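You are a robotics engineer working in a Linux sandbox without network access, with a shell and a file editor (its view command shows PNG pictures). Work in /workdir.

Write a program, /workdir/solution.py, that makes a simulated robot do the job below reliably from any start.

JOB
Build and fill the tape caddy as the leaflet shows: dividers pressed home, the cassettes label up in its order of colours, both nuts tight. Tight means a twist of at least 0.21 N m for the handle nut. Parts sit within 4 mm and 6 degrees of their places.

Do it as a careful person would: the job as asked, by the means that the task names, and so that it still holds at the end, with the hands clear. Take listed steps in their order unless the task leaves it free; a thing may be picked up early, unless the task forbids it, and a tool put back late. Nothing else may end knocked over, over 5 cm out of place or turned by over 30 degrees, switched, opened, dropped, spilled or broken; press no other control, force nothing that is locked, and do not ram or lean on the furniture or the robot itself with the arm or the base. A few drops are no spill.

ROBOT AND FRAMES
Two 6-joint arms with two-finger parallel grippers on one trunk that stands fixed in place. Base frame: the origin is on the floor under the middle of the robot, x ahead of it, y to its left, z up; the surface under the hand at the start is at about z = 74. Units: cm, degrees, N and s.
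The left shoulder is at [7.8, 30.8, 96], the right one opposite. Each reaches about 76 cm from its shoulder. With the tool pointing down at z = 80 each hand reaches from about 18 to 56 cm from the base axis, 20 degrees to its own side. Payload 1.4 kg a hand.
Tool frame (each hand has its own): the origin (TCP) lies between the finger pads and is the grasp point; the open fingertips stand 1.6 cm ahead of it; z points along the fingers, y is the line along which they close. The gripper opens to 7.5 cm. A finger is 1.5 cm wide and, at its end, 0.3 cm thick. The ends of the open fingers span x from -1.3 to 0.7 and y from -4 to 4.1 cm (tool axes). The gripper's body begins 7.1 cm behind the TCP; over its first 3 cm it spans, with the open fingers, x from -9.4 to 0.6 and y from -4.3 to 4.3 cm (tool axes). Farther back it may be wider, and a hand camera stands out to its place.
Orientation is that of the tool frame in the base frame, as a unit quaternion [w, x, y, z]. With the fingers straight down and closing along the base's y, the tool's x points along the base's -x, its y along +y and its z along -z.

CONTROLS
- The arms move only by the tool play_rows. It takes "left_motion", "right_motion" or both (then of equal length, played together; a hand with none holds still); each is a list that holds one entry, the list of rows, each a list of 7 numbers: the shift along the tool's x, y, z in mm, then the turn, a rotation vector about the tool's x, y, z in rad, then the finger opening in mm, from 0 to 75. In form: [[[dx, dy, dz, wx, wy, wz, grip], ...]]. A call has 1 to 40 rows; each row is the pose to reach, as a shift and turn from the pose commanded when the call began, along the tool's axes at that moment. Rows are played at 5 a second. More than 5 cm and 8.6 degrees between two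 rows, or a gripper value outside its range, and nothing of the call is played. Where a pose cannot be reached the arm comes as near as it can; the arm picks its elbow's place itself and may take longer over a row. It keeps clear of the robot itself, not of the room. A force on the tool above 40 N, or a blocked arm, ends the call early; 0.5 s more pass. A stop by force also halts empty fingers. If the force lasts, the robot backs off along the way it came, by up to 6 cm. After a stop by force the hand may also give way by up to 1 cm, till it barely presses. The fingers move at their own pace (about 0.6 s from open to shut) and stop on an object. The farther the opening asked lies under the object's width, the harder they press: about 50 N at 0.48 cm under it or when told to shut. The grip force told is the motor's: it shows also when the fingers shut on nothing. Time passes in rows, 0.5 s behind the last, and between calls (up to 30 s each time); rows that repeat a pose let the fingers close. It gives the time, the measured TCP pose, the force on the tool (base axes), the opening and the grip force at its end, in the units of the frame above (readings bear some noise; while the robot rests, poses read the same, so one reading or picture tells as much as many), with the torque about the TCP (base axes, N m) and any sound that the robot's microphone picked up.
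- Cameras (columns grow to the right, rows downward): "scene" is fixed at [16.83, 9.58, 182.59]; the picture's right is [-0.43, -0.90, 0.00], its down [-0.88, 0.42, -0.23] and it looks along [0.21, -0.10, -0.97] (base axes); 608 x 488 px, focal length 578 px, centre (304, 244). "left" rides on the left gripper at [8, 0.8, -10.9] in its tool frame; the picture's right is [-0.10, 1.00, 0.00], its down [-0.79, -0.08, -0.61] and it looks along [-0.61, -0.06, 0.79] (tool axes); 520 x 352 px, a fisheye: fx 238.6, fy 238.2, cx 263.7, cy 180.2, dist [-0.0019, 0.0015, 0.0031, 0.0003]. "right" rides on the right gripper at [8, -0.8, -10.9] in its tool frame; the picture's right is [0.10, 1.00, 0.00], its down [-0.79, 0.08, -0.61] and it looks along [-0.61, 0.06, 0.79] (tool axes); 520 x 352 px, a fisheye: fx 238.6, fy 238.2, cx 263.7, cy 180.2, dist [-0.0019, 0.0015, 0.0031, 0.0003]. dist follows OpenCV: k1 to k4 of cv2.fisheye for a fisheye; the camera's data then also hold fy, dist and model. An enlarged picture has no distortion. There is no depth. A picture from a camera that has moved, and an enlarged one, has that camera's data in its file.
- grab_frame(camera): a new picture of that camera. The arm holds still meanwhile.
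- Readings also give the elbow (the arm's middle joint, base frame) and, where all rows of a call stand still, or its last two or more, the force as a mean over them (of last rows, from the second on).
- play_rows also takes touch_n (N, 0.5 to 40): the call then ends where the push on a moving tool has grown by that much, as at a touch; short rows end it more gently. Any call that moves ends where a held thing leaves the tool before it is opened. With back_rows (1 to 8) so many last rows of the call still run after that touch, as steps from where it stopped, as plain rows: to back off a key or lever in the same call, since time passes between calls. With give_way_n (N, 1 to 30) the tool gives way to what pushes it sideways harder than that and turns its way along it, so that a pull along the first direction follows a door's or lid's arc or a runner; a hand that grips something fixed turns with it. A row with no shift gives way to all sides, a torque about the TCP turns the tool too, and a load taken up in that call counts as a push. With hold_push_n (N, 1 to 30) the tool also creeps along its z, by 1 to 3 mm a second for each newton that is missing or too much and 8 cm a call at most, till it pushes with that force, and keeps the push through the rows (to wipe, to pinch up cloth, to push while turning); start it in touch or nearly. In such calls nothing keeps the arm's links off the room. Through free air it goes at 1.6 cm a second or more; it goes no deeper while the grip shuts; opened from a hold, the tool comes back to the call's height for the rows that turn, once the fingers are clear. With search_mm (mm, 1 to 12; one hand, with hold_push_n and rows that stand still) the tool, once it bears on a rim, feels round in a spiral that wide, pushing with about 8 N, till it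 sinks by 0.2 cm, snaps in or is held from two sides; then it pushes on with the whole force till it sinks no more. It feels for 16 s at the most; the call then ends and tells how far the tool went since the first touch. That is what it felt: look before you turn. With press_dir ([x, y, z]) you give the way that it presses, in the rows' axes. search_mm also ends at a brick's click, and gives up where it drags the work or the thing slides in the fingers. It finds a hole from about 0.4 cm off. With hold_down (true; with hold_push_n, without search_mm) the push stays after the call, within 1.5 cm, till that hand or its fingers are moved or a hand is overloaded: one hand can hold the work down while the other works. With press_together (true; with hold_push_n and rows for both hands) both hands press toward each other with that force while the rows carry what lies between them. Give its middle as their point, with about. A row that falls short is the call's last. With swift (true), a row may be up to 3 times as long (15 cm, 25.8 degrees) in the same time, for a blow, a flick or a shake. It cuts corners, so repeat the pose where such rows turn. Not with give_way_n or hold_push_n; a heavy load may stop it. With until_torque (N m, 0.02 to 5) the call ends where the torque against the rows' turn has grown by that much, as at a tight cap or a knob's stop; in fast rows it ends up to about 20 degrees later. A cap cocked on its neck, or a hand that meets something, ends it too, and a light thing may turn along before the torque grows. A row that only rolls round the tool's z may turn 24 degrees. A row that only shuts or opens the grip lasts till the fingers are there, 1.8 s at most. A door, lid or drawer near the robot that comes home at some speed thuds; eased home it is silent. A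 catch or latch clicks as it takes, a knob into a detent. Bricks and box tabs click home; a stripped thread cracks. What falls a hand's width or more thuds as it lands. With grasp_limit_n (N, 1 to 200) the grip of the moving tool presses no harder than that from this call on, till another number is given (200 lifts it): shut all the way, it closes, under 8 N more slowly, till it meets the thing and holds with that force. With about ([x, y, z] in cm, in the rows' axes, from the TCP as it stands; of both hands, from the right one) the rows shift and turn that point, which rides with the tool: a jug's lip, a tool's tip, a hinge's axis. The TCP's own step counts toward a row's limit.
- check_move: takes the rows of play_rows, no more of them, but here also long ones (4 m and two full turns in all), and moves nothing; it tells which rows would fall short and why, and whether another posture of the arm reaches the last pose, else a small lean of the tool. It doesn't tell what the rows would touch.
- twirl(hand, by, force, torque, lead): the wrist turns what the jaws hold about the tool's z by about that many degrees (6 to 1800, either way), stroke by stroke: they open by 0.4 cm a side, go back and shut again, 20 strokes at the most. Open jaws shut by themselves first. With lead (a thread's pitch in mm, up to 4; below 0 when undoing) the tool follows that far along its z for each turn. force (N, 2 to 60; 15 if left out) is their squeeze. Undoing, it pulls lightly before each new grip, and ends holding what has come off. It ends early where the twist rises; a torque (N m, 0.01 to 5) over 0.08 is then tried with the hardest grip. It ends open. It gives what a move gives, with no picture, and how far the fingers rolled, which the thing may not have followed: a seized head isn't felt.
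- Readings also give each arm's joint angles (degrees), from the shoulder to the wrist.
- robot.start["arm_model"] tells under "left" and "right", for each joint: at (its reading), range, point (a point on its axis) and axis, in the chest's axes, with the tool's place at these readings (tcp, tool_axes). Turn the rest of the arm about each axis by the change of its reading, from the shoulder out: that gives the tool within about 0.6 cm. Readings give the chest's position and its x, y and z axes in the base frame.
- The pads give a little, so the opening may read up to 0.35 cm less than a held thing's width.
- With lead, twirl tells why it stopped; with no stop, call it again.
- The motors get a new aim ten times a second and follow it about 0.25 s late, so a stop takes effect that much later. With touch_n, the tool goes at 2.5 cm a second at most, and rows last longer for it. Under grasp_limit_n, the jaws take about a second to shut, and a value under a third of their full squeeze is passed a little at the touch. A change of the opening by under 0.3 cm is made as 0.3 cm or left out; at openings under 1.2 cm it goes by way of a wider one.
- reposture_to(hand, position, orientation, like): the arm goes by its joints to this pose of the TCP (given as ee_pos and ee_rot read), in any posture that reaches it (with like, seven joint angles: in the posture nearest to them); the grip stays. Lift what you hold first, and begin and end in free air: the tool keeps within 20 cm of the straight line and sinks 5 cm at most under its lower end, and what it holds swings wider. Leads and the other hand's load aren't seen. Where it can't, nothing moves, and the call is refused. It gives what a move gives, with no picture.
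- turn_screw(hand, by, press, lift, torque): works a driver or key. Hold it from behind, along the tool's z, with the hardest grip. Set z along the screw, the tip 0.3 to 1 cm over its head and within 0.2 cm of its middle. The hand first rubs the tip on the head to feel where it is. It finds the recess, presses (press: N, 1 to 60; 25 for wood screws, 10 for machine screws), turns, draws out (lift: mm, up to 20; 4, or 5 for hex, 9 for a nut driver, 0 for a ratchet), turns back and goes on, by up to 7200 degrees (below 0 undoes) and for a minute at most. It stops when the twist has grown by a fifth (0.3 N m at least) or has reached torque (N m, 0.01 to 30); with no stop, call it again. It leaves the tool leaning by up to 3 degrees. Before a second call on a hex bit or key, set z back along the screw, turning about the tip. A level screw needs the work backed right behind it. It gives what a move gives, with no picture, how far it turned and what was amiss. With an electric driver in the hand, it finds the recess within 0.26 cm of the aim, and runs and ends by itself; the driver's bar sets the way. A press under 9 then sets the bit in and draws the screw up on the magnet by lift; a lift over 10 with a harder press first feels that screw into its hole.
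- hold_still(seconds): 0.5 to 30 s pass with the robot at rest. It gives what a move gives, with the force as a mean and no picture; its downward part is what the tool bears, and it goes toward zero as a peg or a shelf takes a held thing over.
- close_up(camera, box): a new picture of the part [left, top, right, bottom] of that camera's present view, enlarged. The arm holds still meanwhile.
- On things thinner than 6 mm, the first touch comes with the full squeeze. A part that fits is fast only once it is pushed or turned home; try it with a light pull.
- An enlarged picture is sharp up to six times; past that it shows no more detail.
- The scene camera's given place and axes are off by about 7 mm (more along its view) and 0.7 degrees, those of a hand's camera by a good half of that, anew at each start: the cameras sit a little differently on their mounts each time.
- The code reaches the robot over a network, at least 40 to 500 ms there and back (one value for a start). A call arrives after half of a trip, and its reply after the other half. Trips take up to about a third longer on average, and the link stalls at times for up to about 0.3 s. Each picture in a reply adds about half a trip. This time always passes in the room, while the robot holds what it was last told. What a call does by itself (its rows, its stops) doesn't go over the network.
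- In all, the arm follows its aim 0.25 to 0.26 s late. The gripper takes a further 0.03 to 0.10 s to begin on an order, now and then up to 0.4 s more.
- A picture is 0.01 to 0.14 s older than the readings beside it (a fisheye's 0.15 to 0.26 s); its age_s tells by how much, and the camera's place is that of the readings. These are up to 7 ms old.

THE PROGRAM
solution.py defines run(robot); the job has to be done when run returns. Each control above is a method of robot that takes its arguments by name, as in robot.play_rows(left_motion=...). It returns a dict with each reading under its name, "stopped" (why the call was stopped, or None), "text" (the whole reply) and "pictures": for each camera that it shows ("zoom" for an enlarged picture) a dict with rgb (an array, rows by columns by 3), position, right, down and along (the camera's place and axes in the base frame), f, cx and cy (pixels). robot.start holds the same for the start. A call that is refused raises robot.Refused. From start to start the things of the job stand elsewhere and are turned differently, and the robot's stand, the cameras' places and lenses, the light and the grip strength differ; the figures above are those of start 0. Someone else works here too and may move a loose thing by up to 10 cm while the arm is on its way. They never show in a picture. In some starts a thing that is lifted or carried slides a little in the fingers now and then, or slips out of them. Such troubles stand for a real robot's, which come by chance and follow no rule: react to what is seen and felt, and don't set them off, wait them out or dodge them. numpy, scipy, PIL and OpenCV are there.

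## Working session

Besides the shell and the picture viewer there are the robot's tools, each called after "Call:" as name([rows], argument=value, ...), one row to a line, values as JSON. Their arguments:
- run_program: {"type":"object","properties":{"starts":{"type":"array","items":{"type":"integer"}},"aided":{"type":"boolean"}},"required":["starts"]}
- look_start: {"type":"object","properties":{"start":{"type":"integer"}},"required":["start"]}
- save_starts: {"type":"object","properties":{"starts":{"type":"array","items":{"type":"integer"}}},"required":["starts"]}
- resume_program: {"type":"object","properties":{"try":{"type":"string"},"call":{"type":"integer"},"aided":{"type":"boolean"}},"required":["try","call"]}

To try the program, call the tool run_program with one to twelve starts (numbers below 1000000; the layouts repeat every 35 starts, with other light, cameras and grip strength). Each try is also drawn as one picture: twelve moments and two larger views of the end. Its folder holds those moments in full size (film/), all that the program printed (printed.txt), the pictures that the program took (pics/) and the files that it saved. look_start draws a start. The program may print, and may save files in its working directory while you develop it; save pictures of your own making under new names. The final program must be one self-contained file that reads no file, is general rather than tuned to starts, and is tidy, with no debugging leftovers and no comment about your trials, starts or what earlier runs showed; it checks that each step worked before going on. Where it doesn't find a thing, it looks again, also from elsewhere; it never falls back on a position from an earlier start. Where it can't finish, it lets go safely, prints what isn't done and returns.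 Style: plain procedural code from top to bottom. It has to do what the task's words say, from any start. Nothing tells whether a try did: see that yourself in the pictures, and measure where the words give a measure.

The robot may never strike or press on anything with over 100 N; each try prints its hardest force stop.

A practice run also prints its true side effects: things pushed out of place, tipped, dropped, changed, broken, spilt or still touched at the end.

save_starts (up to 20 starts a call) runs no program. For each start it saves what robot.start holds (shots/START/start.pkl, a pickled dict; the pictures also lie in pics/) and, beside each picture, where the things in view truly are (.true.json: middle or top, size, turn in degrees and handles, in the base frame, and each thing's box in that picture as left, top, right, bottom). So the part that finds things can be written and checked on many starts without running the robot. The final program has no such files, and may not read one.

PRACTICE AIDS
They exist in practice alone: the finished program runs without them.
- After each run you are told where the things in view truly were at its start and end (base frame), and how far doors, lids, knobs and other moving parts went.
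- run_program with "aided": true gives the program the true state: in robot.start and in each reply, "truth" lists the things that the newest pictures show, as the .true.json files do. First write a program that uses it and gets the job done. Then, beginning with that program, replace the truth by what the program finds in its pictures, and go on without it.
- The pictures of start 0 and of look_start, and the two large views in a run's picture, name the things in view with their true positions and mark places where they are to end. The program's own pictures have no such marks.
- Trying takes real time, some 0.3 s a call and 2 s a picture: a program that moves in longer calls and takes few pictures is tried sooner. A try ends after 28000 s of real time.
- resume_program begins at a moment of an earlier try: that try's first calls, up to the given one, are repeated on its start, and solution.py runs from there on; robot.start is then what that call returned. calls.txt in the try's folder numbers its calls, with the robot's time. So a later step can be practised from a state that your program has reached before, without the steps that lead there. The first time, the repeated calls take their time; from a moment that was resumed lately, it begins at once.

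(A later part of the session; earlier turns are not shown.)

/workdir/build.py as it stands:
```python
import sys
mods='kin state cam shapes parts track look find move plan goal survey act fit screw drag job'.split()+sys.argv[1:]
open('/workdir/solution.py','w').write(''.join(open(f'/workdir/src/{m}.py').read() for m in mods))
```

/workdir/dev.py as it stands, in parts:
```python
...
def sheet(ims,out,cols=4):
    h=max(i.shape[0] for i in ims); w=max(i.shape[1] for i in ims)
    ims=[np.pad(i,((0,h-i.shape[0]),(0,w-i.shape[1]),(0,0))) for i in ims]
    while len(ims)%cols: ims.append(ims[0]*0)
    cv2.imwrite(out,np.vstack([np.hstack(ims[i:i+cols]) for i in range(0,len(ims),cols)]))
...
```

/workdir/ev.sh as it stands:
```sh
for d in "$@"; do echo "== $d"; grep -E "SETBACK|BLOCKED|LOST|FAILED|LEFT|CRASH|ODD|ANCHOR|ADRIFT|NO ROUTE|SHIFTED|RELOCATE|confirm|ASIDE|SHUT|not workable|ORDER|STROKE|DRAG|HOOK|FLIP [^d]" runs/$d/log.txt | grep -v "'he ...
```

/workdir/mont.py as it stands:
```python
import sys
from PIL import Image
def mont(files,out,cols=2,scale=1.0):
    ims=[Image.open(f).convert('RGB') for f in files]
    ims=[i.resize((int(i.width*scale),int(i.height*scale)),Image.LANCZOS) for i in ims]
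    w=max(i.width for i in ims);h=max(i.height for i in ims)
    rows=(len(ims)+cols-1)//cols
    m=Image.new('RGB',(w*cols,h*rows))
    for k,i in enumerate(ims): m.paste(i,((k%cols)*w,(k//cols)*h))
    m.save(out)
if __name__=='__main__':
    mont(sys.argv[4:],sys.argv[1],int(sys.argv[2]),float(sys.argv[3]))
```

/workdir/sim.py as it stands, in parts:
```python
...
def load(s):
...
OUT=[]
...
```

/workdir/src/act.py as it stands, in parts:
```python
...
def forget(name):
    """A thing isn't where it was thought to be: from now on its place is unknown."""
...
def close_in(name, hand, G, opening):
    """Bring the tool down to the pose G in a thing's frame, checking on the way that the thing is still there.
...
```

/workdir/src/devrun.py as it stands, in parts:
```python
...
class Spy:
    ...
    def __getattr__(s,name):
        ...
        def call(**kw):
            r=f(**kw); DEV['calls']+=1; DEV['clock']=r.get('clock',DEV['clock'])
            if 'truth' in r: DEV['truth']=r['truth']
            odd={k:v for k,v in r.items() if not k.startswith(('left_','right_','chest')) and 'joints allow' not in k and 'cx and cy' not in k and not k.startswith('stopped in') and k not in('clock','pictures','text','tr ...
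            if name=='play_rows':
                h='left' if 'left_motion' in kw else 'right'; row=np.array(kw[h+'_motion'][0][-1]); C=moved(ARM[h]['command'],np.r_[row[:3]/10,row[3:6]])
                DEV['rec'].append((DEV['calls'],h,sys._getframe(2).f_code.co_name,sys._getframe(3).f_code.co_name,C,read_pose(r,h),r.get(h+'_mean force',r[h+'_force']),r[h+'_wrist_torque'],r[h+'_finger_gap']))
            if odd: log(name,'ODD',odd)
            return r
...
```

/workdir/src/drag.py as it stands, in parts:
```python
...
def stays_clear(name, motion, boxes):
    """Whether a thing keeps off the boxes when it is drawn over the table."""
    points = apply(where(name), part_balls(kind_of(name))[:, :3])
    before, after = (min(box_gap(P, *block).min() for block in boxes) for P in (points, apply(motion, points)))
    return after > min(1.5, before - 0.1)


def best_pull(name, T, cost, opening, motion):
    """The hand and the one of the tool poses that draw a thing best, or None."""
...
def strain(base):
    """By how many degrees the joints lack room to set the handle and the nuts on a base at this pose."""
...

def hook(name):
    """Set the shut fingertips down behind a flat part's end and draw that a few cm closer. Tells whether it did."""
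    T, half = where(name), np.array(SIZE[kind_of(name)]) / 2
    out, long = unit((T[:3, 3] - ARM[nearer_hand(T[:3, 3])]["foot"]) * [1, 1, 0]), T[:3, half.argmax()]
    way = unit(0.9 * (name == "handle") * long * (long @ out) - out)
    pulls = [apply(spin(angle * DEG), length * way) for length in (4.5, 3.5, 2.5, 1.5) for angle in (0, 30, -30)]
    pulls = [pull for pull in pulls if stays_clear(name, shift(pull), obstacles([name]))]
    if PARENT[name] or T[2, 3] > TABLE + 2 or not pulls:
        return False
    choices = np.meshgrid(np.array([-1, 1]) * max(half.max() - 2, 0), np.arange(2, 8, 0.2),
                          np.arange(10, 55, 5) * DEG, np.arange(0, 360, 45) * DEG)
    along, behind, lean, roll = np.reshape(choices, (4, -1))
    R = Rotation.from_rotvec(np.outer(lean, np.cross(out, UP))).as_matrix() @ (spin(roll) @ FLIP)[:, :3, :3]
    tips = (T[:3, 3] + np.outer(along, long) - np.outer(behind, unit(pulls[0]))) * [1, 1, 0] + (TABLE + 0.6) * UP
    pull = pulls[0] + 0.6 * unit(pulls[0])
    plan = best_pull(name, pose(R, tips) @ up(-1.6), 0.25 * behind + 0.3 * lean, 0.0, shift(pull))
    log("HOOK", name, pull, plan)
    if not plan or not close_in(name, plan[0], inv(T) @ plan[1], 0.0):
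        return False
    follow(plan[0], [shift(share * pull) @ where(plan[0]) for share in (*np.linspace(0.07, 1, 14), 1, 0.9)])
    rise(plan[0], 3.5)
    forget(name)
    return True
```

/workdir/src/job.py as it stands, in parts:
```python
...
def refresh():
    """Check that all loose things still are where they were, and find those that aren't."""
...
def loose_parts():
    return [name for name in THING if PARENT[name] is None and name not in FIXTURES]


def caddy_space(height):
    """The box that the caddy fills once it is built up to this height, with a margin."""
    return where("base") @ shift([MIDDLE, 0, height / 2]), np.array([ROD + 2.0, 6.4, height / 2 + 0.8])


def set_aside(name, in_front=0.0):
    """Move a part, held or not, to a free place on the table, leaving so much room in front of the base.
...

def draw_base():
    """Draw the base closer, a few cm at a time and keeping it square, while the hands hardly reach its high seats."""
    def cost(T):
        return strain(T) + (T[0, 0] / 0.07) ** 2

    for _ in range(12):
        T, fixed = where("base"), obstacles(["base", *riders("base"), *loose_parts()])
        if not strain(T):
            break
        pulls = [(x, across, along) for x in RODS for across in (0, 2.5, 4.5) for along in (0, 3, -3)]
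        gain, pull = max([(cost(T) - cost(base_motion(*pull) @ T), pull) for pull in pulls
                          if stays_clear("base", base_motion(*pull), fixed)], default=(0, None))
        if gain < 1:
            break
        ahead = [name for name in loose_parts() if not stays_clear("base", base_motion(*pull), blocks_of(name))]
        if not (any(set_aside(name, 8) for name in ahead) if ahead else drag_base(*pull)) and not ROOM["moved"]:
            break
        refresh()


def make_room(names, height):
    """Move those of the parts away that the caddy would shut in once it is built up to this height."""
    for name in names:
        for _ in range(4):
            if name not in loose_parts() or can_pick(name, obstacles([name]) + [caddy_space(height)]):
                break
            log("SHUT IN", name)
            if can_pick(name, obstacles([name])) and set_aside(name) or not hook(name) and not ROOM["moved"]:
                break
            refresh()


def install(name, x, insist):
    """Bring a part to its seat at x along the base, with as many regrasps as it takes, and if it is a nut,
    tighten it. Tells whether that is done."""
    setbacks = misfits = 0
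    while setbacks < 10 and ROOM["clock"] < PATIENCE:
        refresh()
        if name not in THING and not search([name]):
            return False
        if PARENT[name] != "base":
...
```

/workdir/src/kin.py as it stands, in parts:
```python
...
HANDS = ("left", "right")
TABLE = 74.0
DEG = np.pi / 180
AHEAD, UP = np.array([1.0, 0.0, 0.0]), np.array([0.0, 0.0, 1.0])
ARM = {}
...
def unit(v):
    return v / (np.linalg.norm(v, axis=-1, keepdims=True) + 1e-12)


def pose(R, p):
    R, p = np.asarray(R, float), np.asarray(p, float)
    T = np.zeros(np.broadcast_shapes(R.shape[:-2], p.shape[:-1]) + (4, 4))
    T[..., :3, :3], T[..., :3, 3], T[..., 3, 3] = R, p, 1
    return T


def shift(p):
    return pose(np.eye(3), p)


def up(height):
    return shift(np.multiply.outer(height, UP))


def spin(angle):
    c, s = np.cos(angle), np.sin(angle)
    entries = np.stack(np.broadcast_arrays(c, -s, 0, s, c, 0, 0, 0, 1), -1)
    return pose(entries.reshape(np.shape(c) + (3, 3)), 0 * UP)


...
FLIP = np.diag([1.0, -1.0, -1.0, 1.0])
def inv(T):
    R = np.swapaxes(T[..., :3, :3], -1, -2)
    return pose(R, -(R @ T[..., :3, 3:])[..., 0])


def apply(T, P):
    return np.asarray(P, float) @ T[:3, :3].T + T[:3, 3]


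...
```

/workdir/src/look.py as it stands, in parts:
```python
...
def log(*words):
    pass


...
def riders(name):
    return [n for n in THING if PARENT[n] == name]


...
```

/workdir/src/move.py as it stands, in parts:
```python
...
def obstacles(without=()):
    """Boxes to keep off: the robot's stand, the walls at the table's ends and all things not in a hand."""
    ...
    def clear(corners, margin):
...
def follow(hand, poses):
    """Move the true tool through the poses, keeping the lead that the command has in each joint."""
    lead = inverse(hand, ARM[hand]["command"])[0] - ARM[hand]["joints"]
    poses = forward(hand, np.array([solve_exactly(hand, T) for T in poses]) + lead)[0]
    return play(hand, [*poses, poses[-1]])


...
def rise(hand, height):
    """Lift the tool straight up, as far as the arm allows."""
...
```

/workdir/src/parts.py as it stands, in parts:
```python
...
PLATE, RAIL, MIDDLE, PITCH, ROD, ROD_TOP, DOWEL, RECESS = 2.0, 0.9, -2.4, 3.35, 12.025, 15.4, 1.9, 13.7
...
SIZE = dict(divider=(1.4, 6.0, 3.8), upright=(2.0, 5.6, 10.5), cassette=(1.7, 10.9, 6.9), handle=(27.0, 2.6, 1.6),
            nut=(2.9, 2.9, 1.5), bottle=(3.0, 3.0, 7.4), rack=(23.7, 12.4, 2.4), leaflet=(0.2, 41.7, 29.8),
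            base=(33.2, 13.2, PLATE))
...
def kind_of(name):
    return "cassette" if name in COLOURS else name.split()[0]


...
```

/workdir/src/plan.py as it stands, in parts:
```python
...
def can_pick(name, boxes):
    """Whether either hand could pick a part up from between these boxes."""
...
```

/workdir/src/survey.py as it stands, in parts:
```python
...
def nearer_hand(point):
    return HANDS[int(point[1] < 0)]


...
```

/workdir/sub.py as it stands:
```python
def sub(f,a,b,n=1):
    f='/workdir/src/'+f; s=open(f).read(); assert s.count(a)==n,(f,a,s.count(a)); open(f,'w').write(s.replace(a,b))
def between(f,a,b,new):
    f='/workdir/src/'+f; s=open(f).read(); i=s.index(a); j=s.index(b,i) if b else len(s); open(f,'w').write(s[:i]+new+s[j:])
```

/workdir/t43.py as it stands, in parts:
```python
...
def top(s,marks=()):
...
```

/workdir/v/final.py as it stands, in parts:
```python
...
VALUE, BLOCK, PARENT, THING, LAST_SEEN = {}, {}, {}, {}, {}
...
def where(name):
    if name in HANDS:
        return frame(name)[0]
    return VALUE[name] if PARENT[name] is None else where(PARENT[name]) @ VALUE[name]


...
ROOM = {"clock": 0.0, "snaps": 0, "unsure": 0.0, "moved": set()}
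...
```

```bash
cd /workdir && export OMP_NUM_THREADS=1 OPENBLAS_NUM_THREADS=1; cat > e.py <<'E'
from sub import *
between('drag.py','def hook(name)',None,'''def plan_hook(name, pull, out):
    """The hand and the tool pose with which the shut fingertips draw a flat part so far, or None."""
    T, half = where(name), np.array(SIZE[kind_of(name)]) / 2
    choices = np.meshgrid(np.unique(np.array([-1, 1]) * max(half.max() - 2, 0)), np.arange(2, 8, 0.2),
                          np.arange(10, 66, 5) * DEG, np.arange(0, 360, 22.5) * DEG)
    along, behind, lean, roll = np.reshape(choices, (4, -1))
    R = Rotation.from_rotvec(np.outer(lean, np.cross(out, UP))).as_matrix() @ (spin(roll) @ FLIP)[:, :3, :3]
    tips = T[:3, 3] + np.outer(along, T[:3, half.argmax()]) - np.outer(behind, unit(pull))
    cost = 0.25 * behind + 0.3 * lean - 0.3 * np.abs(R[:, :, 1] @ unit(pull))
    return best_pull(name, pose(R, tips * [1, 1, 0] + (TABLE + 0.6) * UP) @ up(-1.6), cost, 0.0, shift(pull))


def hook(name):
    """Set the shut fingertips down behind a flat part's end and draw that a few cm closer. Tells whether it did."""
    T, pulls = where(name), []
    out = unit((T[:3, 3] - ARM[nearer_hand(T[:3, 3])]["foot"]) * [1, 1, 0])
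    way = unit(0.9 * (name == "handle") * T[:3, 0] * (T[:3, 0] @ out) - out)
    for angle in (0, 30, -30, 55, -55, 75, -75) if not PARENT[name] and T[2, 3] < TABLE + 2 else ():
        heading = apply(spin(angle * DEG), way)
        pulls += [(length + 0.6) * heading for length in (4.5, 3.5, 2.5, 1.5)
                  if stays_clear(name, shift(length * heading), obstacles([name]))][:1]
    for pull in sorted(pulls, key=lambda pull: -pull @ way):
        plan = plan_hook(name, pull, out)
        log("HOOK", name, pull, plan and (plan[0], plan[1][:3].round(2).tolist()))
        if plan is None:
            continue
        if not close_in(name, plan[0], inv(T) @ plan[1], 0.0):
            break
        follow(plan[0], [shift(share * pull) @ where(plan[0]) for share in (*np.linspace(0.07, 1, 14), 1, 0.9)])
        rise(plan[0], 3.5)
        forget(name)
        return True
    return False
''')
sub('job.py','''def draw_base():
    """Draw the base closer, a few cm at a time and keeping it square, while the hands hardly reach its high seats."""
    def cost(T):
        return strain(T) + (T[0, 0] / 0.07) ** 2

    for _ in range(12):
        T, fixed = where("base"), obstacles(["base", *riders("base"), *loose_parts()])
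        if not strain(T):
            break
''','''def draw_base(limit=np.inf):
    """Draw the base closer, a few cm at a time and keeping it square, while the hands hardly reach its high seats
    or it stands farther ahead than the limit."""
    def cost(T):
        return strain(T) + 8 * max(T[0, 3] - limit, 0) + (T[0, 0] / 0.07) ** 2

    for _ in range(12):
        T, fixed = where("base"), obstacles(["base", *riders("base"), *loose_parts()])
        if not strain(T) and T[0, 3] < limit + 0.5:
            break
''')
between('job.py','def make_room','def install','''def make_room(names, height):
    """Move those of the parts away that the caddy would shut in once it is built up to this height."""
    for name in names:
        for attempt in range(7):
            if name not in loose_parts() or can_pick(name, obstacles([name]) + [caddy_space(height)]):
                break
            log("SHUT IN", name)
            if can_pick(name, obstacles([name])) and set_aside(name):
                break
            if not hook(name) and not ROOM["moved"] and attempt:
                x, y, _ = where(name)[:3, 3] - where("base")[:3, 3]
                if not (0 < x < 17 and abs(y) < 20) or PARENT.get("handle") == "base":
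                    break
                draw_base(where("base")[0, 3] - 4)
            refresh()


''')
E
python e.py; grep -n "^SIZE" -A3 src/parts.py; cat > t89.py <<'E'
exec(open('t43.py').read().split("ims=[]")[0])
import glob
if len(sys.argv)==1:
  for s in list(range(20))+[36,39,40,43,54]:
    load(s); print(s,where('base')[0,3].round(),[(n,round(min(np.linalg.norm((where(n)[:3,3]-ARM[h]['foot'])[:2]) for h in HANDS))) for n in loose_parts() if min(np.linalg.norm((where(n)[:3,3]-ARM[h]['foot'])[:2]) for h in HANDS)>58])
else:
  ims=[]
  for dx,dy in ((0,0),(1,5),(2,8)):
    load(36); OUT.clear(); t0=time.time(); n='nut 2'; VALUE[n][:2,3]=68.9+dx,-8.5+dy
    make_room([n],PLATE+3.8); print(OUT,time.time()-t0,can_pick(n,obstacles([n]))); ims.append(top(36))
  sheet(ims,'v/a.png',3)
E
python t89.py; python t89.py 1
```

```text
8:SIZE = dict(divider=(1.4, 6.0, 3.8), upright=(2.0, 5.6, 10.5), cassette=(1.7, 10.9, 6.9), handle=(27.0, 2.6, 1.6),
9-            nut=(2.9, 2.9, 1.5), bottle=(3.0, 3.0, 7.4), rack=(23.7, 12.4, 2.4), leaflet=(0.2, 41.7, 29.8),
10-            base=(33.2, 13.2, PLATE))
11-FIXTURES, ROUND = ("base", "rack", "leaflet"), ("nut", "bottle")
0 45.0 [('nut 2', 58)]
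1 57.0 [('divider 5', 60)]
2 63.0 [('divider 4', 68), ('divider 6', 61)]
3 50.0 [('divider 2', 59), ('nut 1', 67), ('nut 2', 63)]
4 55.0 [('bottle', 61), ('nut 1', 65), ('nut 2', 59)]
5 54.0 [('bottle', 64), ('divider 3', 62), ('divider 4', 60), ('nut 1', 65)]
6 48.0 [('divider 2', 60), ('nut 2', 65)]
7 49.0 []
8 56.0 [('nut 1', 59)]
9 47.0 []
10 54.0 []
11 51.0 [('handle', 62), ('nut 1', 61)]
12 52.0 [('divider 4', 61), ('divider 6', 61), ('nut 1', 62)]
13 49.0 []
14 48.0 [('divider 1', 59)]
15 48.0 [('divider 2', 59)]
16 50.0 [('bottle', 65), ('upright 1', 63), ('divider 4', 60), ('nut 1', 61)]
17 50.0 [('divider 4', 59), ('nut 1', 59), ('bottle', 65)]
18 50.0 [('divider 5', 64)]
19 49.0 [('bottle', 65)]
36 58.0 [('divider 1', 61), ('nut 1', 59), ('nut 2', 67)]
['**SHUT IN nut 2**', "<aside nut 2 [('right', 2.9, [37.5, 7.5, 74.8])]>"] 0.7751836776733398 True
['**SHUT IN nut 2**', '**SHUT IN nut 2**', '<drag base right z=79.6 axis [ 0.82  0.04 -0.57] y [-0.05  1.    0.  ]>', "<aside handle [('left', 2.6, [58.5, 46.5, 74.8])]>", "<aside divider 3 [('right', 6.0, [48.0, -31.5, 74.7])]>", '<drag base left z=79.6 axis [ 0.85 -0.14 -0.5 ] y [0.16 0.99 0.  ]>', '**SHUT IN nut 2**', '<drag nut 2 right z=75.6 axis [ 0.71  0.29 -0.64] y [-0.7   0.13 -0.71]>', '([70. -1. 75.] -> [[-0.82, 70.48], [0.57, -7.87]])', '**SHUT IN nut 2**', '<drag nut 2 right z=75.6 axis [ 0.72  0.25 -0.64] y [-0.68  0.11 -0.72]>', '([71. -5. 75.] -> [[-0.82, 69.27], [0.57, -12.1]])', '**SHUT IN nut 2**', '<drag nut 2 right z=75.8 axis [ 0.62  0.17 -0.77] y [-0.7  -0.32 -0.64]>', '([ 71. -10.  75.] -> [[-0.82, 66.2], [0.57, -15.26]])'] 13.189948081970215 True
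['**SHUT IN nut 2**', '**SHUT IN nut 2**', '<drag base right z=79.6 axis [ 0.82  0.04 -0.57] y [-0.05  1.    0.  ]>', "<aside handle [('left', 2.6, [58.5, 46.5, 74.8])]>", "<aside divider 3 [('right', 6.0, [48.0, -31.5, 74.7])]>", '<drag base left z=79.6 axis [ 0.85 -0.14 -0.5 ] y [0.16 0.99 0.  ]>', '**SHUT IN nut 2**', '<drag nut 2 right z=75.4 axis [ 0.79  0.36 -0.5 ] y [0.47 0.18 0.87]>', '([70.  4. 75.] -> [[-0.82, 71.13], [0.57, -1.89]])', '**SHUT IN nut 2**', '<drag nut 2 right z=75.5 axis [ 0.75  0.32 -0.57] y [-0.64  0.16 -0.75]>', '([74. -5. 75.] -> [[-0.82, 68.41], [0.57, 1.56]])', '**SHUT IN nut 2**', "<aside nut 2 [('left', 2.9, [37.5, -15.0, 74.8])]>"] 11.19133448600769 TrueTraceback (most recent call last):
  File "/workdir/t89.py", line 5, in <module>
    load(s); print(s,where('base')[0,3].round(),[(n,round(min(np.linalg.norm((where(n)[:3,3]-ARM[h]['foot'])[:2]) for h in HANDS))) for n in loose_parts() if min(np.linalg.norm((where(n)[:3,3]-ARM[h]['foot'])[:2]) for h in HANDS)>58])
    ~~~~^^^
  File "<string>", line 5, in load
  File "<string>", line 85, in restore
FileNotFoundError: [Errno 2] No such file or directory: 'v/world39.pkl'
```

```bash
cd /workdir && echo "EARLY=True" > src/exp15.py && python build.py devrun devjob exp15 && python lint.py solution.py | tail -5
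```

```text
unused globals: ['os']
long lines [1279, 2960, 2961, 2973, 2991, 2993, 2994] lines 3026
```

Call:
run_program(starts=[45,36,39,53,35,79])

```text
start 45: the program ran to its end; ended at 420 s after 250 calls; force stops 0; side effects: none; picture: runs/034_start45/film.png
truly, at the start (base frame, cm): caddy base middle [54.7, 4.9, 81.7], turned -75.0 degrees; caddy upright middle [45.2, -38.8, 79.2], turned 152.0 degrees; caddy upright middle [29.5, -46.9, 79.2], turned 18.0 degrees; caddy handle middle [32.5, 5.1, 74.8], turned 116.0 degrees; head cleaner bottle middle [48.0, -28.0, 77.7], turned 167.0 degrees; green cassette middle [34.6, 28.3, 78.0], turned -93.0 degrees; red cassette middle [35.2, 38.2, 78.0], turned -93.0 degrees; blue cassette middle [34.2, 21.7, 78.0], turned -93.0 degrees; yellow cassette middle [34.8, 31.6, 78.0], turned -93.0 degrees; purple cassette middle [35.4, 41.4, 78.0], turned -93.0 degrees; orange cassette middle [34.4, 25.0, 78.0], turned -93.0 degrees; black cassette middle [35.0, 34.9, 78.0], turned -93.0 degrees; tape divider middle [45.8, -48.5, 74.7], turned 54.0 degrees; tape divider middle [50.2, -21.0, 74.7], turned 120.0 degrees; tape divider middle [26.4, -18.3, 74.7], turned -9.0 degrees; tape divider middle [40.8, -19.9, 74.7], turned -147.0 degrees
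truly, at the end (base frame, cm): caddy base middle [54.7, 4.9, 81.7], turned -75.0 degrees; caddy upright middle [45.2, -38.8, 79.2], turned 152.0 degrees; caddy upright middle [29.5, -46.9, 79.2], turned 18.0 degrees; caddy handle middle [32.5, 5.1, 74.8], turned 116.0 degrees; head cleaner bottle middle [48.0, -28.0, 77.7], turned 167.0 degrees; green cassette middle [34.6, 28.3, 78.0], turned -93.0 degrees; red cassette middle [35.2, 38.2, 78.0], turned -93.0 degrees; blue cassette middle [34.2, 21.7, 78.0], turned -93.0 degrees; yellow cassette middle [34.8, 31.6, 78.0], turned -93.0 degrees; purple cassette middle [35.4, 41.4, 78.0], turned -93.0 degrees; orange cassette middle [34.4, 25.0, 78.0], turned -93.0 degrees; black cassette middle [35.0, 34.9, 78.0], turned -93.0 degrees; tape divider middle [45.8, -48.5, 74.7], turned 54.0 degrees; tape divider middle [50.2, -21.0, 74.7], turned 120.0 degrees; tape divider middle [26.4, -18.3, 74.7], turned -9.0 degrees; tape divider middle [40.8, -19.9, 74.7], turned -147.0 degrees

start 36: the program ran to its end; ended at 125 s after 77 calls; force stops 0; side effects: none; picture: runs/034_start36/film.png
truly, at the start (base frame, cm): caddy base middle [57.0, -5.8, 81.7], turned -87.0 degrees; caddy upright middle [38.0, -28.2, 79.2], turned 154.0 degrees; caddy upright middle [59.1, -29.6, 79.2], turned 69.0 degrees; caddy handle middle [40.8, -9.4, 74.8], turned 77.0 degrees; head cleaner bottle middle [53.0, -42.7, 77.7], turned 93.0 degrees; green cassette middle [43.8, 23.8, 78.0], turned -86.0 degrees; red cassette middle [43.1, 33.7, 78.0], turned -86.0 degrees; blue cassette middle [44.3, 17.2, 78.0], turned -86.0 degrees; yellow cassette middle [43.6, 27.1, 78.0], turned -86.0 degrees; purple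 cassette middle [42.9, 37.0, 78.0], turned -86.0 degrees; orange cassette middle [44.1, 20.5, 78.0], turned -86.0 degrees; black cassette middle [43.4, 30.4, 78.0], turned -86.0 degrees; tape divider middle [38.7, -49.0, 74.7], turned 63.0 degrees; tape divider middle [59.6, -38.5, 74.7], turned 9.0 degrees; tape divider middle [39.0, -40.5, 74.7], turned -103.0 degrees; tape divider middle [50.5, -28.1, 74.7], turned 96.0 degrees
truly, at the end (base frame, cm): caddy base middle [57.0, -5.8, 81.7], turned -87.0 degrees; caddy upright middle [38.0, -28.2, 79.2], turned 154.0 degrees; caddy upright middle [59.1, -29.6, 79.2], turned 69.0 degrees; caddy handle middle [40.8, -9.4, 74.8], turned 77.0 degrees; head cleaner bottle middle [53.0, -42.7, 77.7], turned 93.0 degrees; green cassette middle [43.8, 23.8, 78.0], turned -86.0 degrees; red cassette middle [43.1, 33.7, 78.0], turned -86.0 degrees; blue cassette middle [44.3, 17.2, 78.0], turned -86.0 degrees; yellow cassette middle [43.6, 27.1, 78.0], turned -86.0 degrees; purple cassette middle [42.9, 37.0, 78.0], turned -86.0 degrees; orange cassette middle [44.1, 20.5, 78.0], turned -86.0 degrees; black cassette middle [43.4, 30.4, 78.0], turned -86.0 degrees; tape divider middle [38.7, -49.0, 74.7], turned 63.0 degrees; tape divider middle [59.6, -38.5, 74.7], turned 9.0 degrees; tape divider middle [39.0, -40.5, 74.7], turned -103.0 degrees; tape divider middle [50.5, -28.1, 74.7], turned 96.0 degrees

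start 39: the program ran to its end; ended at 130 s after 66 calls; force stops 0; side effects: none; picture: runs/034_start39/film.png
truly, at the start (base frame, cm): caddy base middle [54.7, -0.2, 81.7], turned -59.0 degrees; caddy upright middle [57.1, -50.0, 79.2], turned 145.0 degrees; caddy upright middle [57.0, -40.8, 79.2], turned -91.0 degrees; caddy handle middle [37.5, -1.0, 74.8], turned -90.0 degrees; head cleaner bottle middle [67.3, -29.1, 77.7], turned -156.0 degrees; green cassette middle [39.4, 28.6, 78.0], turned -85.0 degrees; red cassette middle [38.6, 38.5, 78.0], turned -85.0 degrees; blue cassette middle [40.0, 22.1, 78.0], turned -85.0 degrees; yellow cassette middle [39.2, 31.9, 78.0], turned -85.0 degrees; purple cassette middle [38.4, 41.8, 78.0], turned -85.0 degrees; orange cassette middle [39.7, 25.4, 78.0], turned -85.0 degrees; black cassette middle [38.9, 35.2, 78.0], turned -85.0 degrees; tape divider middle [36.1, -38.5, 74.7], turned 66.0 degrees; tape divider middle [32.3, -5.3, 74.7], turned -21.0 degrees; tape divider middle [40.9, -30.2, 74.7], turned 35.0 degrees; tape divider middle [48.0, -39.9, 74.7], turned -101.0 degrees
truly, at the end (base frame, cm): caddy base middle [54.7, -0.2, 81.7], turned -59.0 degrees; caddy upright middle [57.1, -50.0, 79.2], turned 145.0 degrees; caddy upright middle [57.0, -40.8, 79.2], turned -91.0 degrees; caddy handle middle [37.5, -1.0, 74.8], turned -90.0 degrees; head cleaner bottle middle [67.3, -29.1, 77.7], turned -156.0 degrees; green cassette middle [39.4, 28.6, 78.0], turned -85.0 degrees; red cassette middle [38.6, 38.5, 78.0], turned -85.0 degrees; blue cassette middle [40.0, 22.1, 78.0], turned -85.0 degrees; yellow cassette middle [39.2, 31.9, 78.0], turned -85.0 degrees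; purple cassette middle [38.4, 41.8, 78.0], turned -85.0 degrees; orange cassette middle [39.7, 25.4, 78.0], turned -85.0 degrees; black cassette middle [38.9, 35.2, 78.0], turned -85.0 degrees; tape divider middle [36.1, -38.5, 74.7], turned 66.0 degrees; tape divider middle [32.3, -5.3, 74.7], turned -21.0 degrees; tape divider middle [40.9, -30.2, 74.7], turned 35.0 degrees; tape divider middle [48.0, -39.9, 74.7], turned -101.0 degrees

start 53: the program ran to its end; ended at 105 s after 70 calls; force stops 0; side effects: none; picture: runs/034_start53/film.png
truly, at the start (base frame, cm): caddy base middle [50.0, 9.0, 81.7], turned -90.0 degrees; caddy upright middle [52.9, -23.8, 79.2], turned 118.0 degrees; caddy upright middle [40.0, -42.1, 79.2], turned -111.0 degrees; caddy handle middle [39.3, 0.8, 74.8], turned 93.0 degrees; head cleaner bottle middle [55.0, -18.5, 77.7], turned 94.0 degrees; green cassette middle [43.9, 40.6, 78.0], turned -75.0 degrees; red cassette middle [41.3, 50.1, 78.0], turned -75.0 degrees; blue cassette middle [45.6, 34.2, 78.0], turned -75.0 degrees; yellow cassette middle [43.0, 43.8, 78.0], turned -75.0 degrees; purple cassette middle [40.4, 53.3, 78.0], turned -75.0 degrees; orange cassette middle [44.8, 37.4, 78.0], turned -75.0 degrees; black cassette middle [42.2, 47.0, 78.0], turned -75.0 degrees; tape divider middle [34.7, -31.7, 74.7], turned 175.0 degrees; tape divider middle [32.2, -5.5, 74.7], turned -74.0 degrees; tape divider middle [44.7, -25.8, 74.7], turned 73.0 degrees; tape divider middle [34.4, -20.3, 74.7], turned -47.0 degrees
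truly, at the end (base frame, cm): caddy base middle [50.0, 9.0, 81.7], turned -90.0 degrees; caddy upright middle [52.9, -23.8, 79.2], turned 118.0 degrees; caddy upright middle [40.0, -42.1, 79.2], turned -111.0 degrees; caddy handle middle [39.3, 0.8, 74.8], turned 93.0 degrees; head cleaner bottle middle [55.0, -18.5, 77.7], turned 94.0 degrees; green cassette middle [43.9, 40.6, 78.0], turned -75.0 degrees; red cassette middle [41.3, 50.1, 78.0], turned -75.0 degrees; blue cassette middle [45.6, 34.2, 78.0], turned -75.0 degrees; yellow cassette middle [43.0, 43.8, 78.0], turned -75.0 degrees; purple cassette middle [40.4, 53.3, 78.0], turned -75.0 degrees; orange cassette middle [44.8, 37.4, 78.0], turned -75.0 degrees; black cassette middle [42.2, 47.0, 78.0], turned -75.0 degrees; tape divider middle [34.7, -31.7, 74.7], turned 175.0 degrees; tape divider middle [32.2, -5.5, 74.7], turned -74.0 degrees; tape divider middle [44.7, -25.8, 74.7], turned 73.0 degrees; tape divider middle [34.4, -20.3, 74.7], turned -47.0 degrees

start 35: the program ran to its end; ended at 96 s after 45 calls; force stops 0; side effects: none; picture: runs/034_start35/film.png
truly, at the start (base frame, cm): caddy base middle [45.0, -1.0, 81.7], turned -90.0 degrees; caddy upright middle [44.5, -25.1, 79.2], turned -116.0 degrees; caddy upright middle [44.5, -33.1, 79.2], turned -112.0 degrees; caddy handle middle [32.9, -5.9, 74.8], turned 80.0 degrees; head cleaner bottle middle [31.7, -24.2, 77.7], turned -170.0 degrees; green cassette middle [36.6, 28.6, 78.0], turned -83.0 degrees; red cassette middle [35.3, 38.4, 78.0], turned -83.0 degrees; blue cassette middle [37.4, 22.0, 78.0], turned -83.0 degrees; yellow cassette middle [36.1, 31.8, 78.0], turned -83.0 degrees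; purple cassette middle [34.9, 41.6, 78.0], turned -83.0 degrees; orange cassette middle [37.0, 25.3, 78.0], turned -83.0 degrees; black cassette middle [35.7, 35.1, 78.0], turned -83.0 degrees; tape divider middle [38.0, -24.4, 74.7], turned 0.0 degrees; tape divider middle [54.5, -38.0, 74.7], turned 166.0 degrees; tape divider middle [31.2, -31.5, 74.7], turned -102.0 degrees; tape divider middle [57.1, 4.8, 74.7], turned 44.0 degrees
truly, at the end (base frame, cm): caddy base middle [45.0, -1.0, 81.7], turned -90.0 degrees; caddy upright middle [44.5, -25.1, 79.2], turned -116.0 degrees; caddy upright middle [44.5, -33.1, 79.2], turned -112.0 degrees; caddy handle middle [32.9, -5.9, 74.8], turned 80.0 degrees; head cleaner bottle middle [31.7, -24.2, 77.7], turned -170.0 degrees; green cassette middle [36.6, 28.6, 78.0], turned -83.0 degrees; red cassette middle [35.3, 38.4, 78.0], turned -83.0 degrees; blue cassette middle [37.4, 22.0, 78.0], turned -83.0 degrees; yellow cassette middle [36.1, 31.8, 78.0], turned -83.0 degrees; purple cassette middle [34.9, 41.6, 78.0], turned -83.0 degrees; orange cassette middle [37.0, 25.3, 78.0], turned -83.0 degrees; black cassette middle [35.7, 35.1, 78.0], turned -83.0 degrees; tape divider middle [38.0, -24.4, 74.7], turned 0.0 degrees; tape divider middle [54.5, -38.0, 74.7], turned 166.0 degrees; tape divider middle [31.2, -31.5, 74.7], turned -102.0 degrees; tape divider middle [57.1, 4.8, 74.7], turned 44.0 degrees

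start 79: the program ran to its end; ended at 84 s after 43 calls; force stops 0; side effects: none; picture: runs/034_start79/film.png
truly, at the start (base frame, cm): caddy base middle [46.5, -0.1, 81.7], turned -91.0 degrees; caddy upright middle [30.5, -48.9, 79.2], turned -82.0 degrees; caddy upright middle [49.2, -22.8, 79.2], turned -122.0 degrees; caddy handle middle [30.7, -0.1, 74.8], turned -103.0 degrees; head cleaner bottle middle [26.7, -20.4, 77.7], turned -81.0 degrees; green cassette middle [41.0, 28.5, 78.0], turned -105.0 degrees; red cassette middle [43.6, 38.0, 78.0], turned -105.0 degrees; blue cassette middle [39.3, 22.1, 78.0], turned -105.0 degrees; yellow cassette middle [41.9, 31.6, 78.0], turned -105.0 degrees; purple cassette middle [44.5, 41.2, 78.0], turned -105.0 degrees; orange cassette middle [40.1, 25.3, 78.0], turned -105.0 degrees; black cassette middle [42.7, 34.8, 78.0], turned -105.0 degrees; tape divider middle [34.4, -24.3, 74.7], turned -97.0 degrees; tape divider middle [31.6, -32.1, 74.7], turned -67.0 degrees; tape divider middle [41.5, -28.1, 74.7], turned 7.0 degrees; tape divider middle [61.3, -20.2, 74.7], turned 112.0 degrees
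truly, at the end (base frame, cm): caddy base middle [46.5, -0.1, 81.7], turned -91.0 degrees; caddy upright middle [30.5, -48.9, 79.2], turned -82.0 degrees; caddy upright middle [49.2, -22.8, 79.2], turned -122.0 degrees; caddy handle middle [30.7, -0.1, 74.8], turned -103.0 degrees; head cleaner bottle middle [26.7, -20.4, 77.7], turned -81.0 degrees; green cassette middle [41.0, 28.5, 78.0], turned -105.0 degrees; red cassette middle [43.6, 38.0, 78.0], turned -105.0 degrees; blue cassette middle [39.3, 22.1, 78.0], turned -105.0 degrees; yellow cassette middle [41.9, 31.6, 78.0], turned -105.0 degrees; purple cassette middle [44.5, 41.2, 78.0], turned -105.0 degrees; orange cassette middle [40.1, 25.3, 78.0], turned -105.0 degrees; black cassette middle [42.7, 34.8, 78.0], turned -105.0 degrees; tape divider middle [34.4, -24.3, 74.7], turned -97.0 degrees; tape divider middle [31.6, -32.1, 74.7], turned -67.0 degrees; tape divider middle [41.5, -28.1, 74.7], turned 7.0 degrees; tape divider middle [61.3, -20.2, 74.7], turned 112.0 degrees
```

```bash
cd /workdir; ./ev.sh 034_start{45,36,39,53,35,79}; grep -E "marks|calibrate|mount|confirm" runs/034_start45/log.txt | cut -c1-130 | head -70
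```

```text
== 034_start45
[133 195s 36] confirm divider 6 True
[155 224s 42] confirm upright 1 True
[224 324s 64] RELOCATE leaflet scene [0.24 0.23 0.23 0.22 0.21 0.2  0.2  0.19 0.19 0.19 0.19 0.19]
[228 343s 68] RELOCATE leaflet scene [0.24 0.24 0.22 0.22 0.21 0.21 0.21 0.21 0.2  0.2  0.2  0.19]
[233 357s 72] RELOCATE leaflet scene [0.27 0.26 0.24 0.22 0.22 0.22 0.21 0.21 0.21 0.2  0.19 0.19]
[236 372s 76] RELOCATE leaflet scene [0.27 0.24 0.22 0.21 0.2  0.2  0.2  0.19 0.19 0.19 0.19 0.18]
[241 388s 80] RELOCATE leaflet scene [0.25 0.23 0.22 0.22 0.2  0.2  0.2  0.19 0.19 0.19 0.19 0.19]
[245 406s 84] RELOCATE leaflet scene [0.24 0.22 0.22 0.21 0.2  0.2  0.2  0.2  0.2  0.2  0.19 0.19]
[250 420s 85] ORDER None missing ['upright 2']
== 034_start36
[45 68s 12] ORDER ok missing []
[45 68s 13] SHUT IN nut 2
[45 68s 13] ASIDE PLAN nut 2 [('right', 2.9, [37.5, 7.5, 74.8])]
== 034_start39
[64 122s 16] ORDER ok missing []
== 034_start53
[67 94s 18] ORDER ok missing []
== 034_start35
[1 3s 0] play_rows ODD {'head pan, tilt': [-0.1, 55.9]}
[2 6s 1] play_rows ODD {'head pan, tilt': [-0.1, 55.9]}
[19 27s 10] play_rows ODD {'head pan, tilt': [-0.1, 55.9]}
[21 31s 10] play_rows ODD {'head pan, tilt': [-0.1, 55.9]}
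[23 37s 10] play_rows ODD {'head pan, tilt': [-0.1, 55.9]}
[25 42s 10] play_rows ODD {'head pan, tilt': [-0.1, 55.9]}
[27 48s 10] play_rows ODD {'head pan, tilt': [-0.1, 55.9]}
[28 51s 10] play_rows ODD {'head pan, tilt': [-0.1, 55.9]}
[30 56s 10] play_rows ODD {'head pan, tilt': [-0.1, 55.9]}
[32 63s 11] play_rows ODD {'head pan, tilt': [-0.1, 55.9]}
[34 68s 11] play_rows ODD {'head pan, tilt': [-0.1, 55.9]}
[35 72s 11] play_rows ODD {'head pan, tilt': [-0.1, 55.9]}
[37 78s 11] play_rows ODD {'head pan, tilt': [-0.1, 55.9]}
[38 82s 11] play_rows ODD {'head pan, tilt': [-0.1, 55.9]}
[40 88s 11] play_rows ODD {'head pan, tilt': [-0.1, 55.9]}
[41 90s 11] play_rows ODD {'head pan, tilt': [-0.1, 55.9]}
[44 90s 11] ORDER ok missing []
[45 96s 12] play_rows ODD {'head pan, tilt': [-0.1, 55.9]}
== 034_start79
[1 3s 0] play_rows ODD {'head pan, tilt': [-3.9, 60.5]}
[2 6s 1] play_rows ODD {'head pan, tilt': [-3.9, 60.5]}
[19 25s 10] play_rows ODD {'head pan, tilt': [-3.9, 60.5]}
[21 31s 10] play_rows ODD {'head pan, tilt': [-3.9, 60.5]}
[23 37s 10] play_rows ODD {'head pan, tilt': [-3.9, 60.5]}
[24 39s 10] play_rows ODD {'head pan, tilt': [-3.9, 60.5]}
[26 46s 10] play_rows ODD {'head pan, tilt': [-3.9, 60.5]}
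[28 50s 11] play_rows ODD {'head pan, tilt': [-3.9, 60.5]}
[30 54s 11] play_rows ODD {'head pan, tilt': [-3.9, 60.5]}
[32 58s 11] play_rows ODD {'head pan, tilt': [-3.9, 60.5]}
[34 64s 11] play_rows ODD {'head pan, tilt': [-3.9, 60.5]}
[36 67s 11] play_rows ODD {'head pan, tilt': [-3.9, 60.5]}
[38 73s 11] play_rows ODD {'head pan, tilt': [-3.9, 60.5]}
[41 73s 11] ORDER ok missing []
[42 80s 12] play_rows ODD {'head pan, tilt': [-3.9, 60.5]}
[43 84s 12] play_rows ODD {'head pan, tilt': [-3.9, 60.5]}
[7 11s 1] marks leaflet []
[8 11s 1] marks leaflet []
[9 11s 2] marks base [0.53 0.86]
[14 20s 2] marks leaflet [0.42]
[15 20s 3] marks leaflet [0.45]
[17 25s 3] calibrate left 0.801 317 0.829 [ 0.93  0.93  0.54  0.64  0.2  -0.82]
[19 30s 3] calibrate left 0.85 293 16.5 [ 3.52 -0.97  0.96  1.11 -5.37  0.31]
[22 38s 3] calibrate left 0.893 272 2.66 [ 0.57 -0.43  0.    0.18 -1.08  0.33]
[24 38s 4] marks rack [0.27 0.25 0.28 0.26 0.26]
[25 38s 5] marks rack [0.21 0.27 0.29 0.28 0.24]
[26 38s 6] marks rack [0.92 0.92 0.92 0.77 0.86]
[27 38s 6] marks handle [0.2]
[28 38s 7] marks upright 1 [0.3  0.22]
[29 38s 7] marks upright 1 [0.3  0.14]
[30 38s 8] marks upright 1 [0.21 0.24]
[31 38s 8] marks upright 1 [0.33 0.19]
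[32 38s 9] marks divider 1 [0.97 0.24]
[33 38s 9] marks divider 2 [0.96 0.15]
[34 38s 10] marks divider 3 [0.36 0.3 ]
[35 38s 10] marks divider 3 [0.23 0.21]
[36 38s 10] marks divider 3 [0.33 0.28]
[37 38s 11] marks divider 3 [0.28 0.2 ]
[38 38s 11] marks nut 1 [-0.   -0.02]
[39 38s 11] marks nut 1 [0.08 0.02]
[40 38s 12] marks nut 1 [0.04 0.1 ]
[41 38s 12] marks nut 1 [-0.    0.12]
[43 60s 12] calibrate left 0.786 332 5.43 [ 0.09  0.39 -0.02  0.43 -0.13 -0.16]
[45 64s 12] calibrate left 0.85 274 4.27 [ 0.23 -0.11  0.17  0.02 -0.21  0.07]
[45 64s 12] mount left 1 [-0.36 -0.02 13.21] [-0.18 -0.05 13.2 ]
[47 68s 12] calibrate right 0.68 253 3.27 [-0.1   0.35  0.17  0.33  0.09 -0.51]
[49 72s 12] calibrate right 0.696 286 2.78 [-0.33 -0.39  0.05 -0.2   0.11  0.16]
[53 86s 12] calibrate right 0.776 294 4.51 [ 0.32 -0.01  0.19 -0.2   0.26  0.26]
[55 86s 13] marks handle [0.15 0.24]
[56 86s 13] marks bottle [0.24]
[57 86s 13] marks bottle [0.91 0.18]
[58 86s 14] marks upright 1 [0.68]
[59 86s 14] marks upright 1 [0.19 0.23]
[60 86s 14] marks upright 1 [0.22 0.2 ]
[61 86s 15] marks upright 1 [0.16 0.36]
[62 86s 15] marks divider 3 [0.23 0.29]
[63 86s 15] marks divider 3 [0.29 0.31]
[64 86s 16] marks divider 3 [0.2  0.33]
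[65 86s 16] marks divider 3 [1.   0.17]
[66 86s 16] marks divider 4 [0.18 0.27]
[67 86s 17] marks divider 4 [0.26 0.29]
[68 86s 17] marks divider 4 [0.22 0.31]
[69 86s 17] marks divider 4 [0.18 0.17]
[70 86s 18] marks nut 1 [-0.    0.03]
[72 104s 18] calibrate right 0.838 327 0.624 [-0.02  0.04 -0.02 -0.    0.1  -0.07]
[75 114s 18] calibrate right 0.797 286 5.78 [-0.06  0.45  0.28  0.43  0.33 -0.05]
[75 114s 18] mount right 0.983 [ 0.09 -0.46 13.7 ] [ 0.16 -0.5  13.76]
[79 118s 19] marks handle [1.   0.29]
[80 118s 19] marks upright 1 [0.36 0.18]
[81 118s 20] marks upright 1 [0.31]
[82 118s 20] marks upright 1 [0.28 0.31]
[83 118s 21] marks divider 4 [0.17 0.07]
[84 118s 21] marks divider 4 [0.72 0.3 ]
[85 118s 21] marks divider 5 [0.14 0.22]
[86 118s 22] marks divider 5 [0.22 0.31]
[87 118s 22] marks divider 5 [0.26 0.3 ]
[88 118s 22] marks divider 5 [0.14 0.1 ]
[89 118s 23] marks nut 1 [ 0.09 -0.02]
[90 118s 23] marks nut 1 [-0.    0.02]
[91 118s 23] marks nut 1 [ 0.11 -0.02]
[92 118s 24] marks nut 1 [0.09 0.02]
[95 135s 24] marks upright 1 [0.3  0.12]
[96 135s 25] marks upright 1 [0.29 0.26]
[97 135s 25] marks upright 1 [0.39 0.34]
[98 135s 25] marks upright 1 [0.21]
[99 135s 26] marks divider 5 [0.31 0.31]
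```

```bash
cd /workdir && sed -i "s/not k.startswith(('left_','right_','chest'))/not k.startswith(('left_','right_','chest','head pan'))/" src/devrun.py; for k in leaflet base rack; do grep -h "marks $k" runs/0{26,27,28,29,31,34}_*/log.txt | sed 's/.*marks [a-z]* //' | tr '\n' ' '; echo; done; sed -n 1,22p runs/034_start45/log.txt | cut -c1-200; ls runs/034_start45/o*.jpg | head -12; python mont.py v/m.jpg 3 1 $(ls runs/034_start45/o*.jpg | head -3) runs/034_start45/pics/00[78]_*.png runs/034_start45/pics/015_*.png
```

```text
[0.7] [0.96] [0.81] [0.86] [0.65] [0.68] [0.69] [0.88] [0.69] [0.84] [0.69] [0.69] [0.84] [0.4] [0.79] [0.72] [0.66] [0.92] [0.7] [0.75] [0.79] [0.69] [0.73] [0.68] [] [] [0.42] [0.45] [1.] [0.63] 
[0.46 0.87] [0.87 0.43] [0.48 0.87] [0.49 0.89] [0.84 0.36] [0.44 0.87] [0.44 0.85] [0.43 0.9 ] [0.82 0.53] [0.41 0.95] [0.82 0.52] [0.45 0.85] [0.51 0.9 ] [0.94 0.54] [0.53 0.94] [0.53 0.9 ] [0.94 0.51] [0.85 0.45] [0.29 0.81] [0.92 0.51] [0.53 0.89] [0.94 0.55] [0.44 0.9 ] [0.53 0.86] [0.46 0.8 ] [0.85 0.46] 
[0.94] [0.93] [0.88] [0.9] [0.81] [0.88] [0.86] [0.9] [0.88] [0.91] [0.88] [0.86] [0.88] [0.9] [0.75] [0.85] [0.91] [0.8] [0.65] [0.92] [0.91 0.91 0.91 0.79 0.78] [0.82 0.82 0.82 0.71 0.71] [0.84 0.84 0.84 0.74 0.72] [0.27 0.25 0.28 0.26 0.26] [0.21 0.27 0.29 0.28 0.24] [0.92 0.92 0.92 0.77 0.86] [0.84 0.84 0.84 0.77 0.79] [0.91 0.91 0.91 0.8  0.79] 
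[6 11s 1] guesses leaflet [(673.8, 0.59, [76.1, -11.5, 87.2], 0.03), (340.0, 0.31, [72.4, 1.6, 87.2], 0.03)]
[7 11s 1] guesses leaflet []
[7 11s 1] marks leaflet []
[8 11s 1] guesses leaflet []
[8 11s 1] marks leaflet []
[8 11s 1] guesses base [(251.6, 0.7, [53.6, 5.5, 74.0], 0.03), (251.2, 0.7, [53.6, 5.7, 74.0], 0.03), (105.1, 0.35, [66.3, -3.2, 74.0], 0.03)]
[9 11s 1] guesses base [(272.8, 0.76, [53.6, 5.4, 74.0], 0.03)]
[9 11s 2] marks base [0.53 0.86]
[11 16s 2] guesses leaflet []
[13 20s 2] guesses leaflet [(918.2, 0.8, [95.1, -8.8, 87.2], 0.03), (898.0, 0.79, [95.0, -4.7, 87.2], 0.03), (759.7, 0.66, [87.7, -9.4, 87.2], 0.03)]
[14 20s 2] guesses leaflet [(947.3, 0.83, [95.3, -4.1, 87.2], 0.03)]
[14 20s 2] marks leaflet [0.42]
[15 20s 3] guesses leaflet [(939.3, 0.81, [93.6, -7.7, 87.2], 0.03)]
[15 20s 3] marks leaflet [0.45]
[17 25s 3] calibrate left 0.801 317 0.829 [ 0.93  0.93  0.54  0.64  0.2  -0.82]
[19 30s 3] calibrate left 0.85 293 16.5 [ 3.52 -0.97  0.96  1.11 -5.37  0.31]
[22 38s 3] calibrate left 0.893 272 2.66 [ 0.57 -0.43  0.    0.18 -1.08  0.33]
[23 38s 4] guesses rack [(252.0, 0.55, [75.9, -20.9, 75.2], 0.03), (243.9, 0.49, [77.1, -5.3, 75.2], 0.03), (243.9, 0.54, [75.7, -23.0, 75.2], 0.03), (184.5, 0.37, [29.8, 26.1, 75.2], 0.03)]
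[24 38s 4] guesses rack [(256.6, 0.53, [76.4, -10.8, 75.2], 0.03)]
[24 38s 4] marks rack [0.27 0.25 0.28 0.26 0.26]
[25 38s 5] guesses rack [(276.3, 0.55, [77.1, -5.2, 75.2], 0.03)]
[25 38s 5] marks rack [0.21 0.27 0.29 0.28 0.24]
runs/034_start45/o0003.jpg
runs/034_start45/o0004.jpg
runs/034_start45/o0009.jpg
runs/034_start45/o0011.jpg
runs/034_start45/o0015.jpg
runs/034_start45/o0017.jpg
runs/034_start45/o0019.jpg
runs/034_start45/o0041.jpg
runs/034_start45/o0043.jpg
runs/034_start45/o0045.jpg
runs/034_start45/o0047.jpg
runs/034_start45/o0049.jpgTraceback (most recent call last):
  File "/workdir/mont.py", line 12, in <module>
    mont(sys.argv[4:],sys.argv[1],int(sys.argv[2]),float(sys.argv[3]))
    ~~~~^^^^^^^^^^^^^^^^^^^^^^^^^^^^^^^^^^^^^^^^^^^^^^^^^^^^^^^^^^^^^^
  File "/workdir/mont.py", line 4, in mont
    ims=[Image.open(f).convert('RGB') for f in files]
         ~~~~~~~~~~^^^
    fp = builtins.open(filename, "rb")
FileNotFoundError: [Errno 2] No such file or directory: 'runs/034_start45/pics/015_*.png'
```

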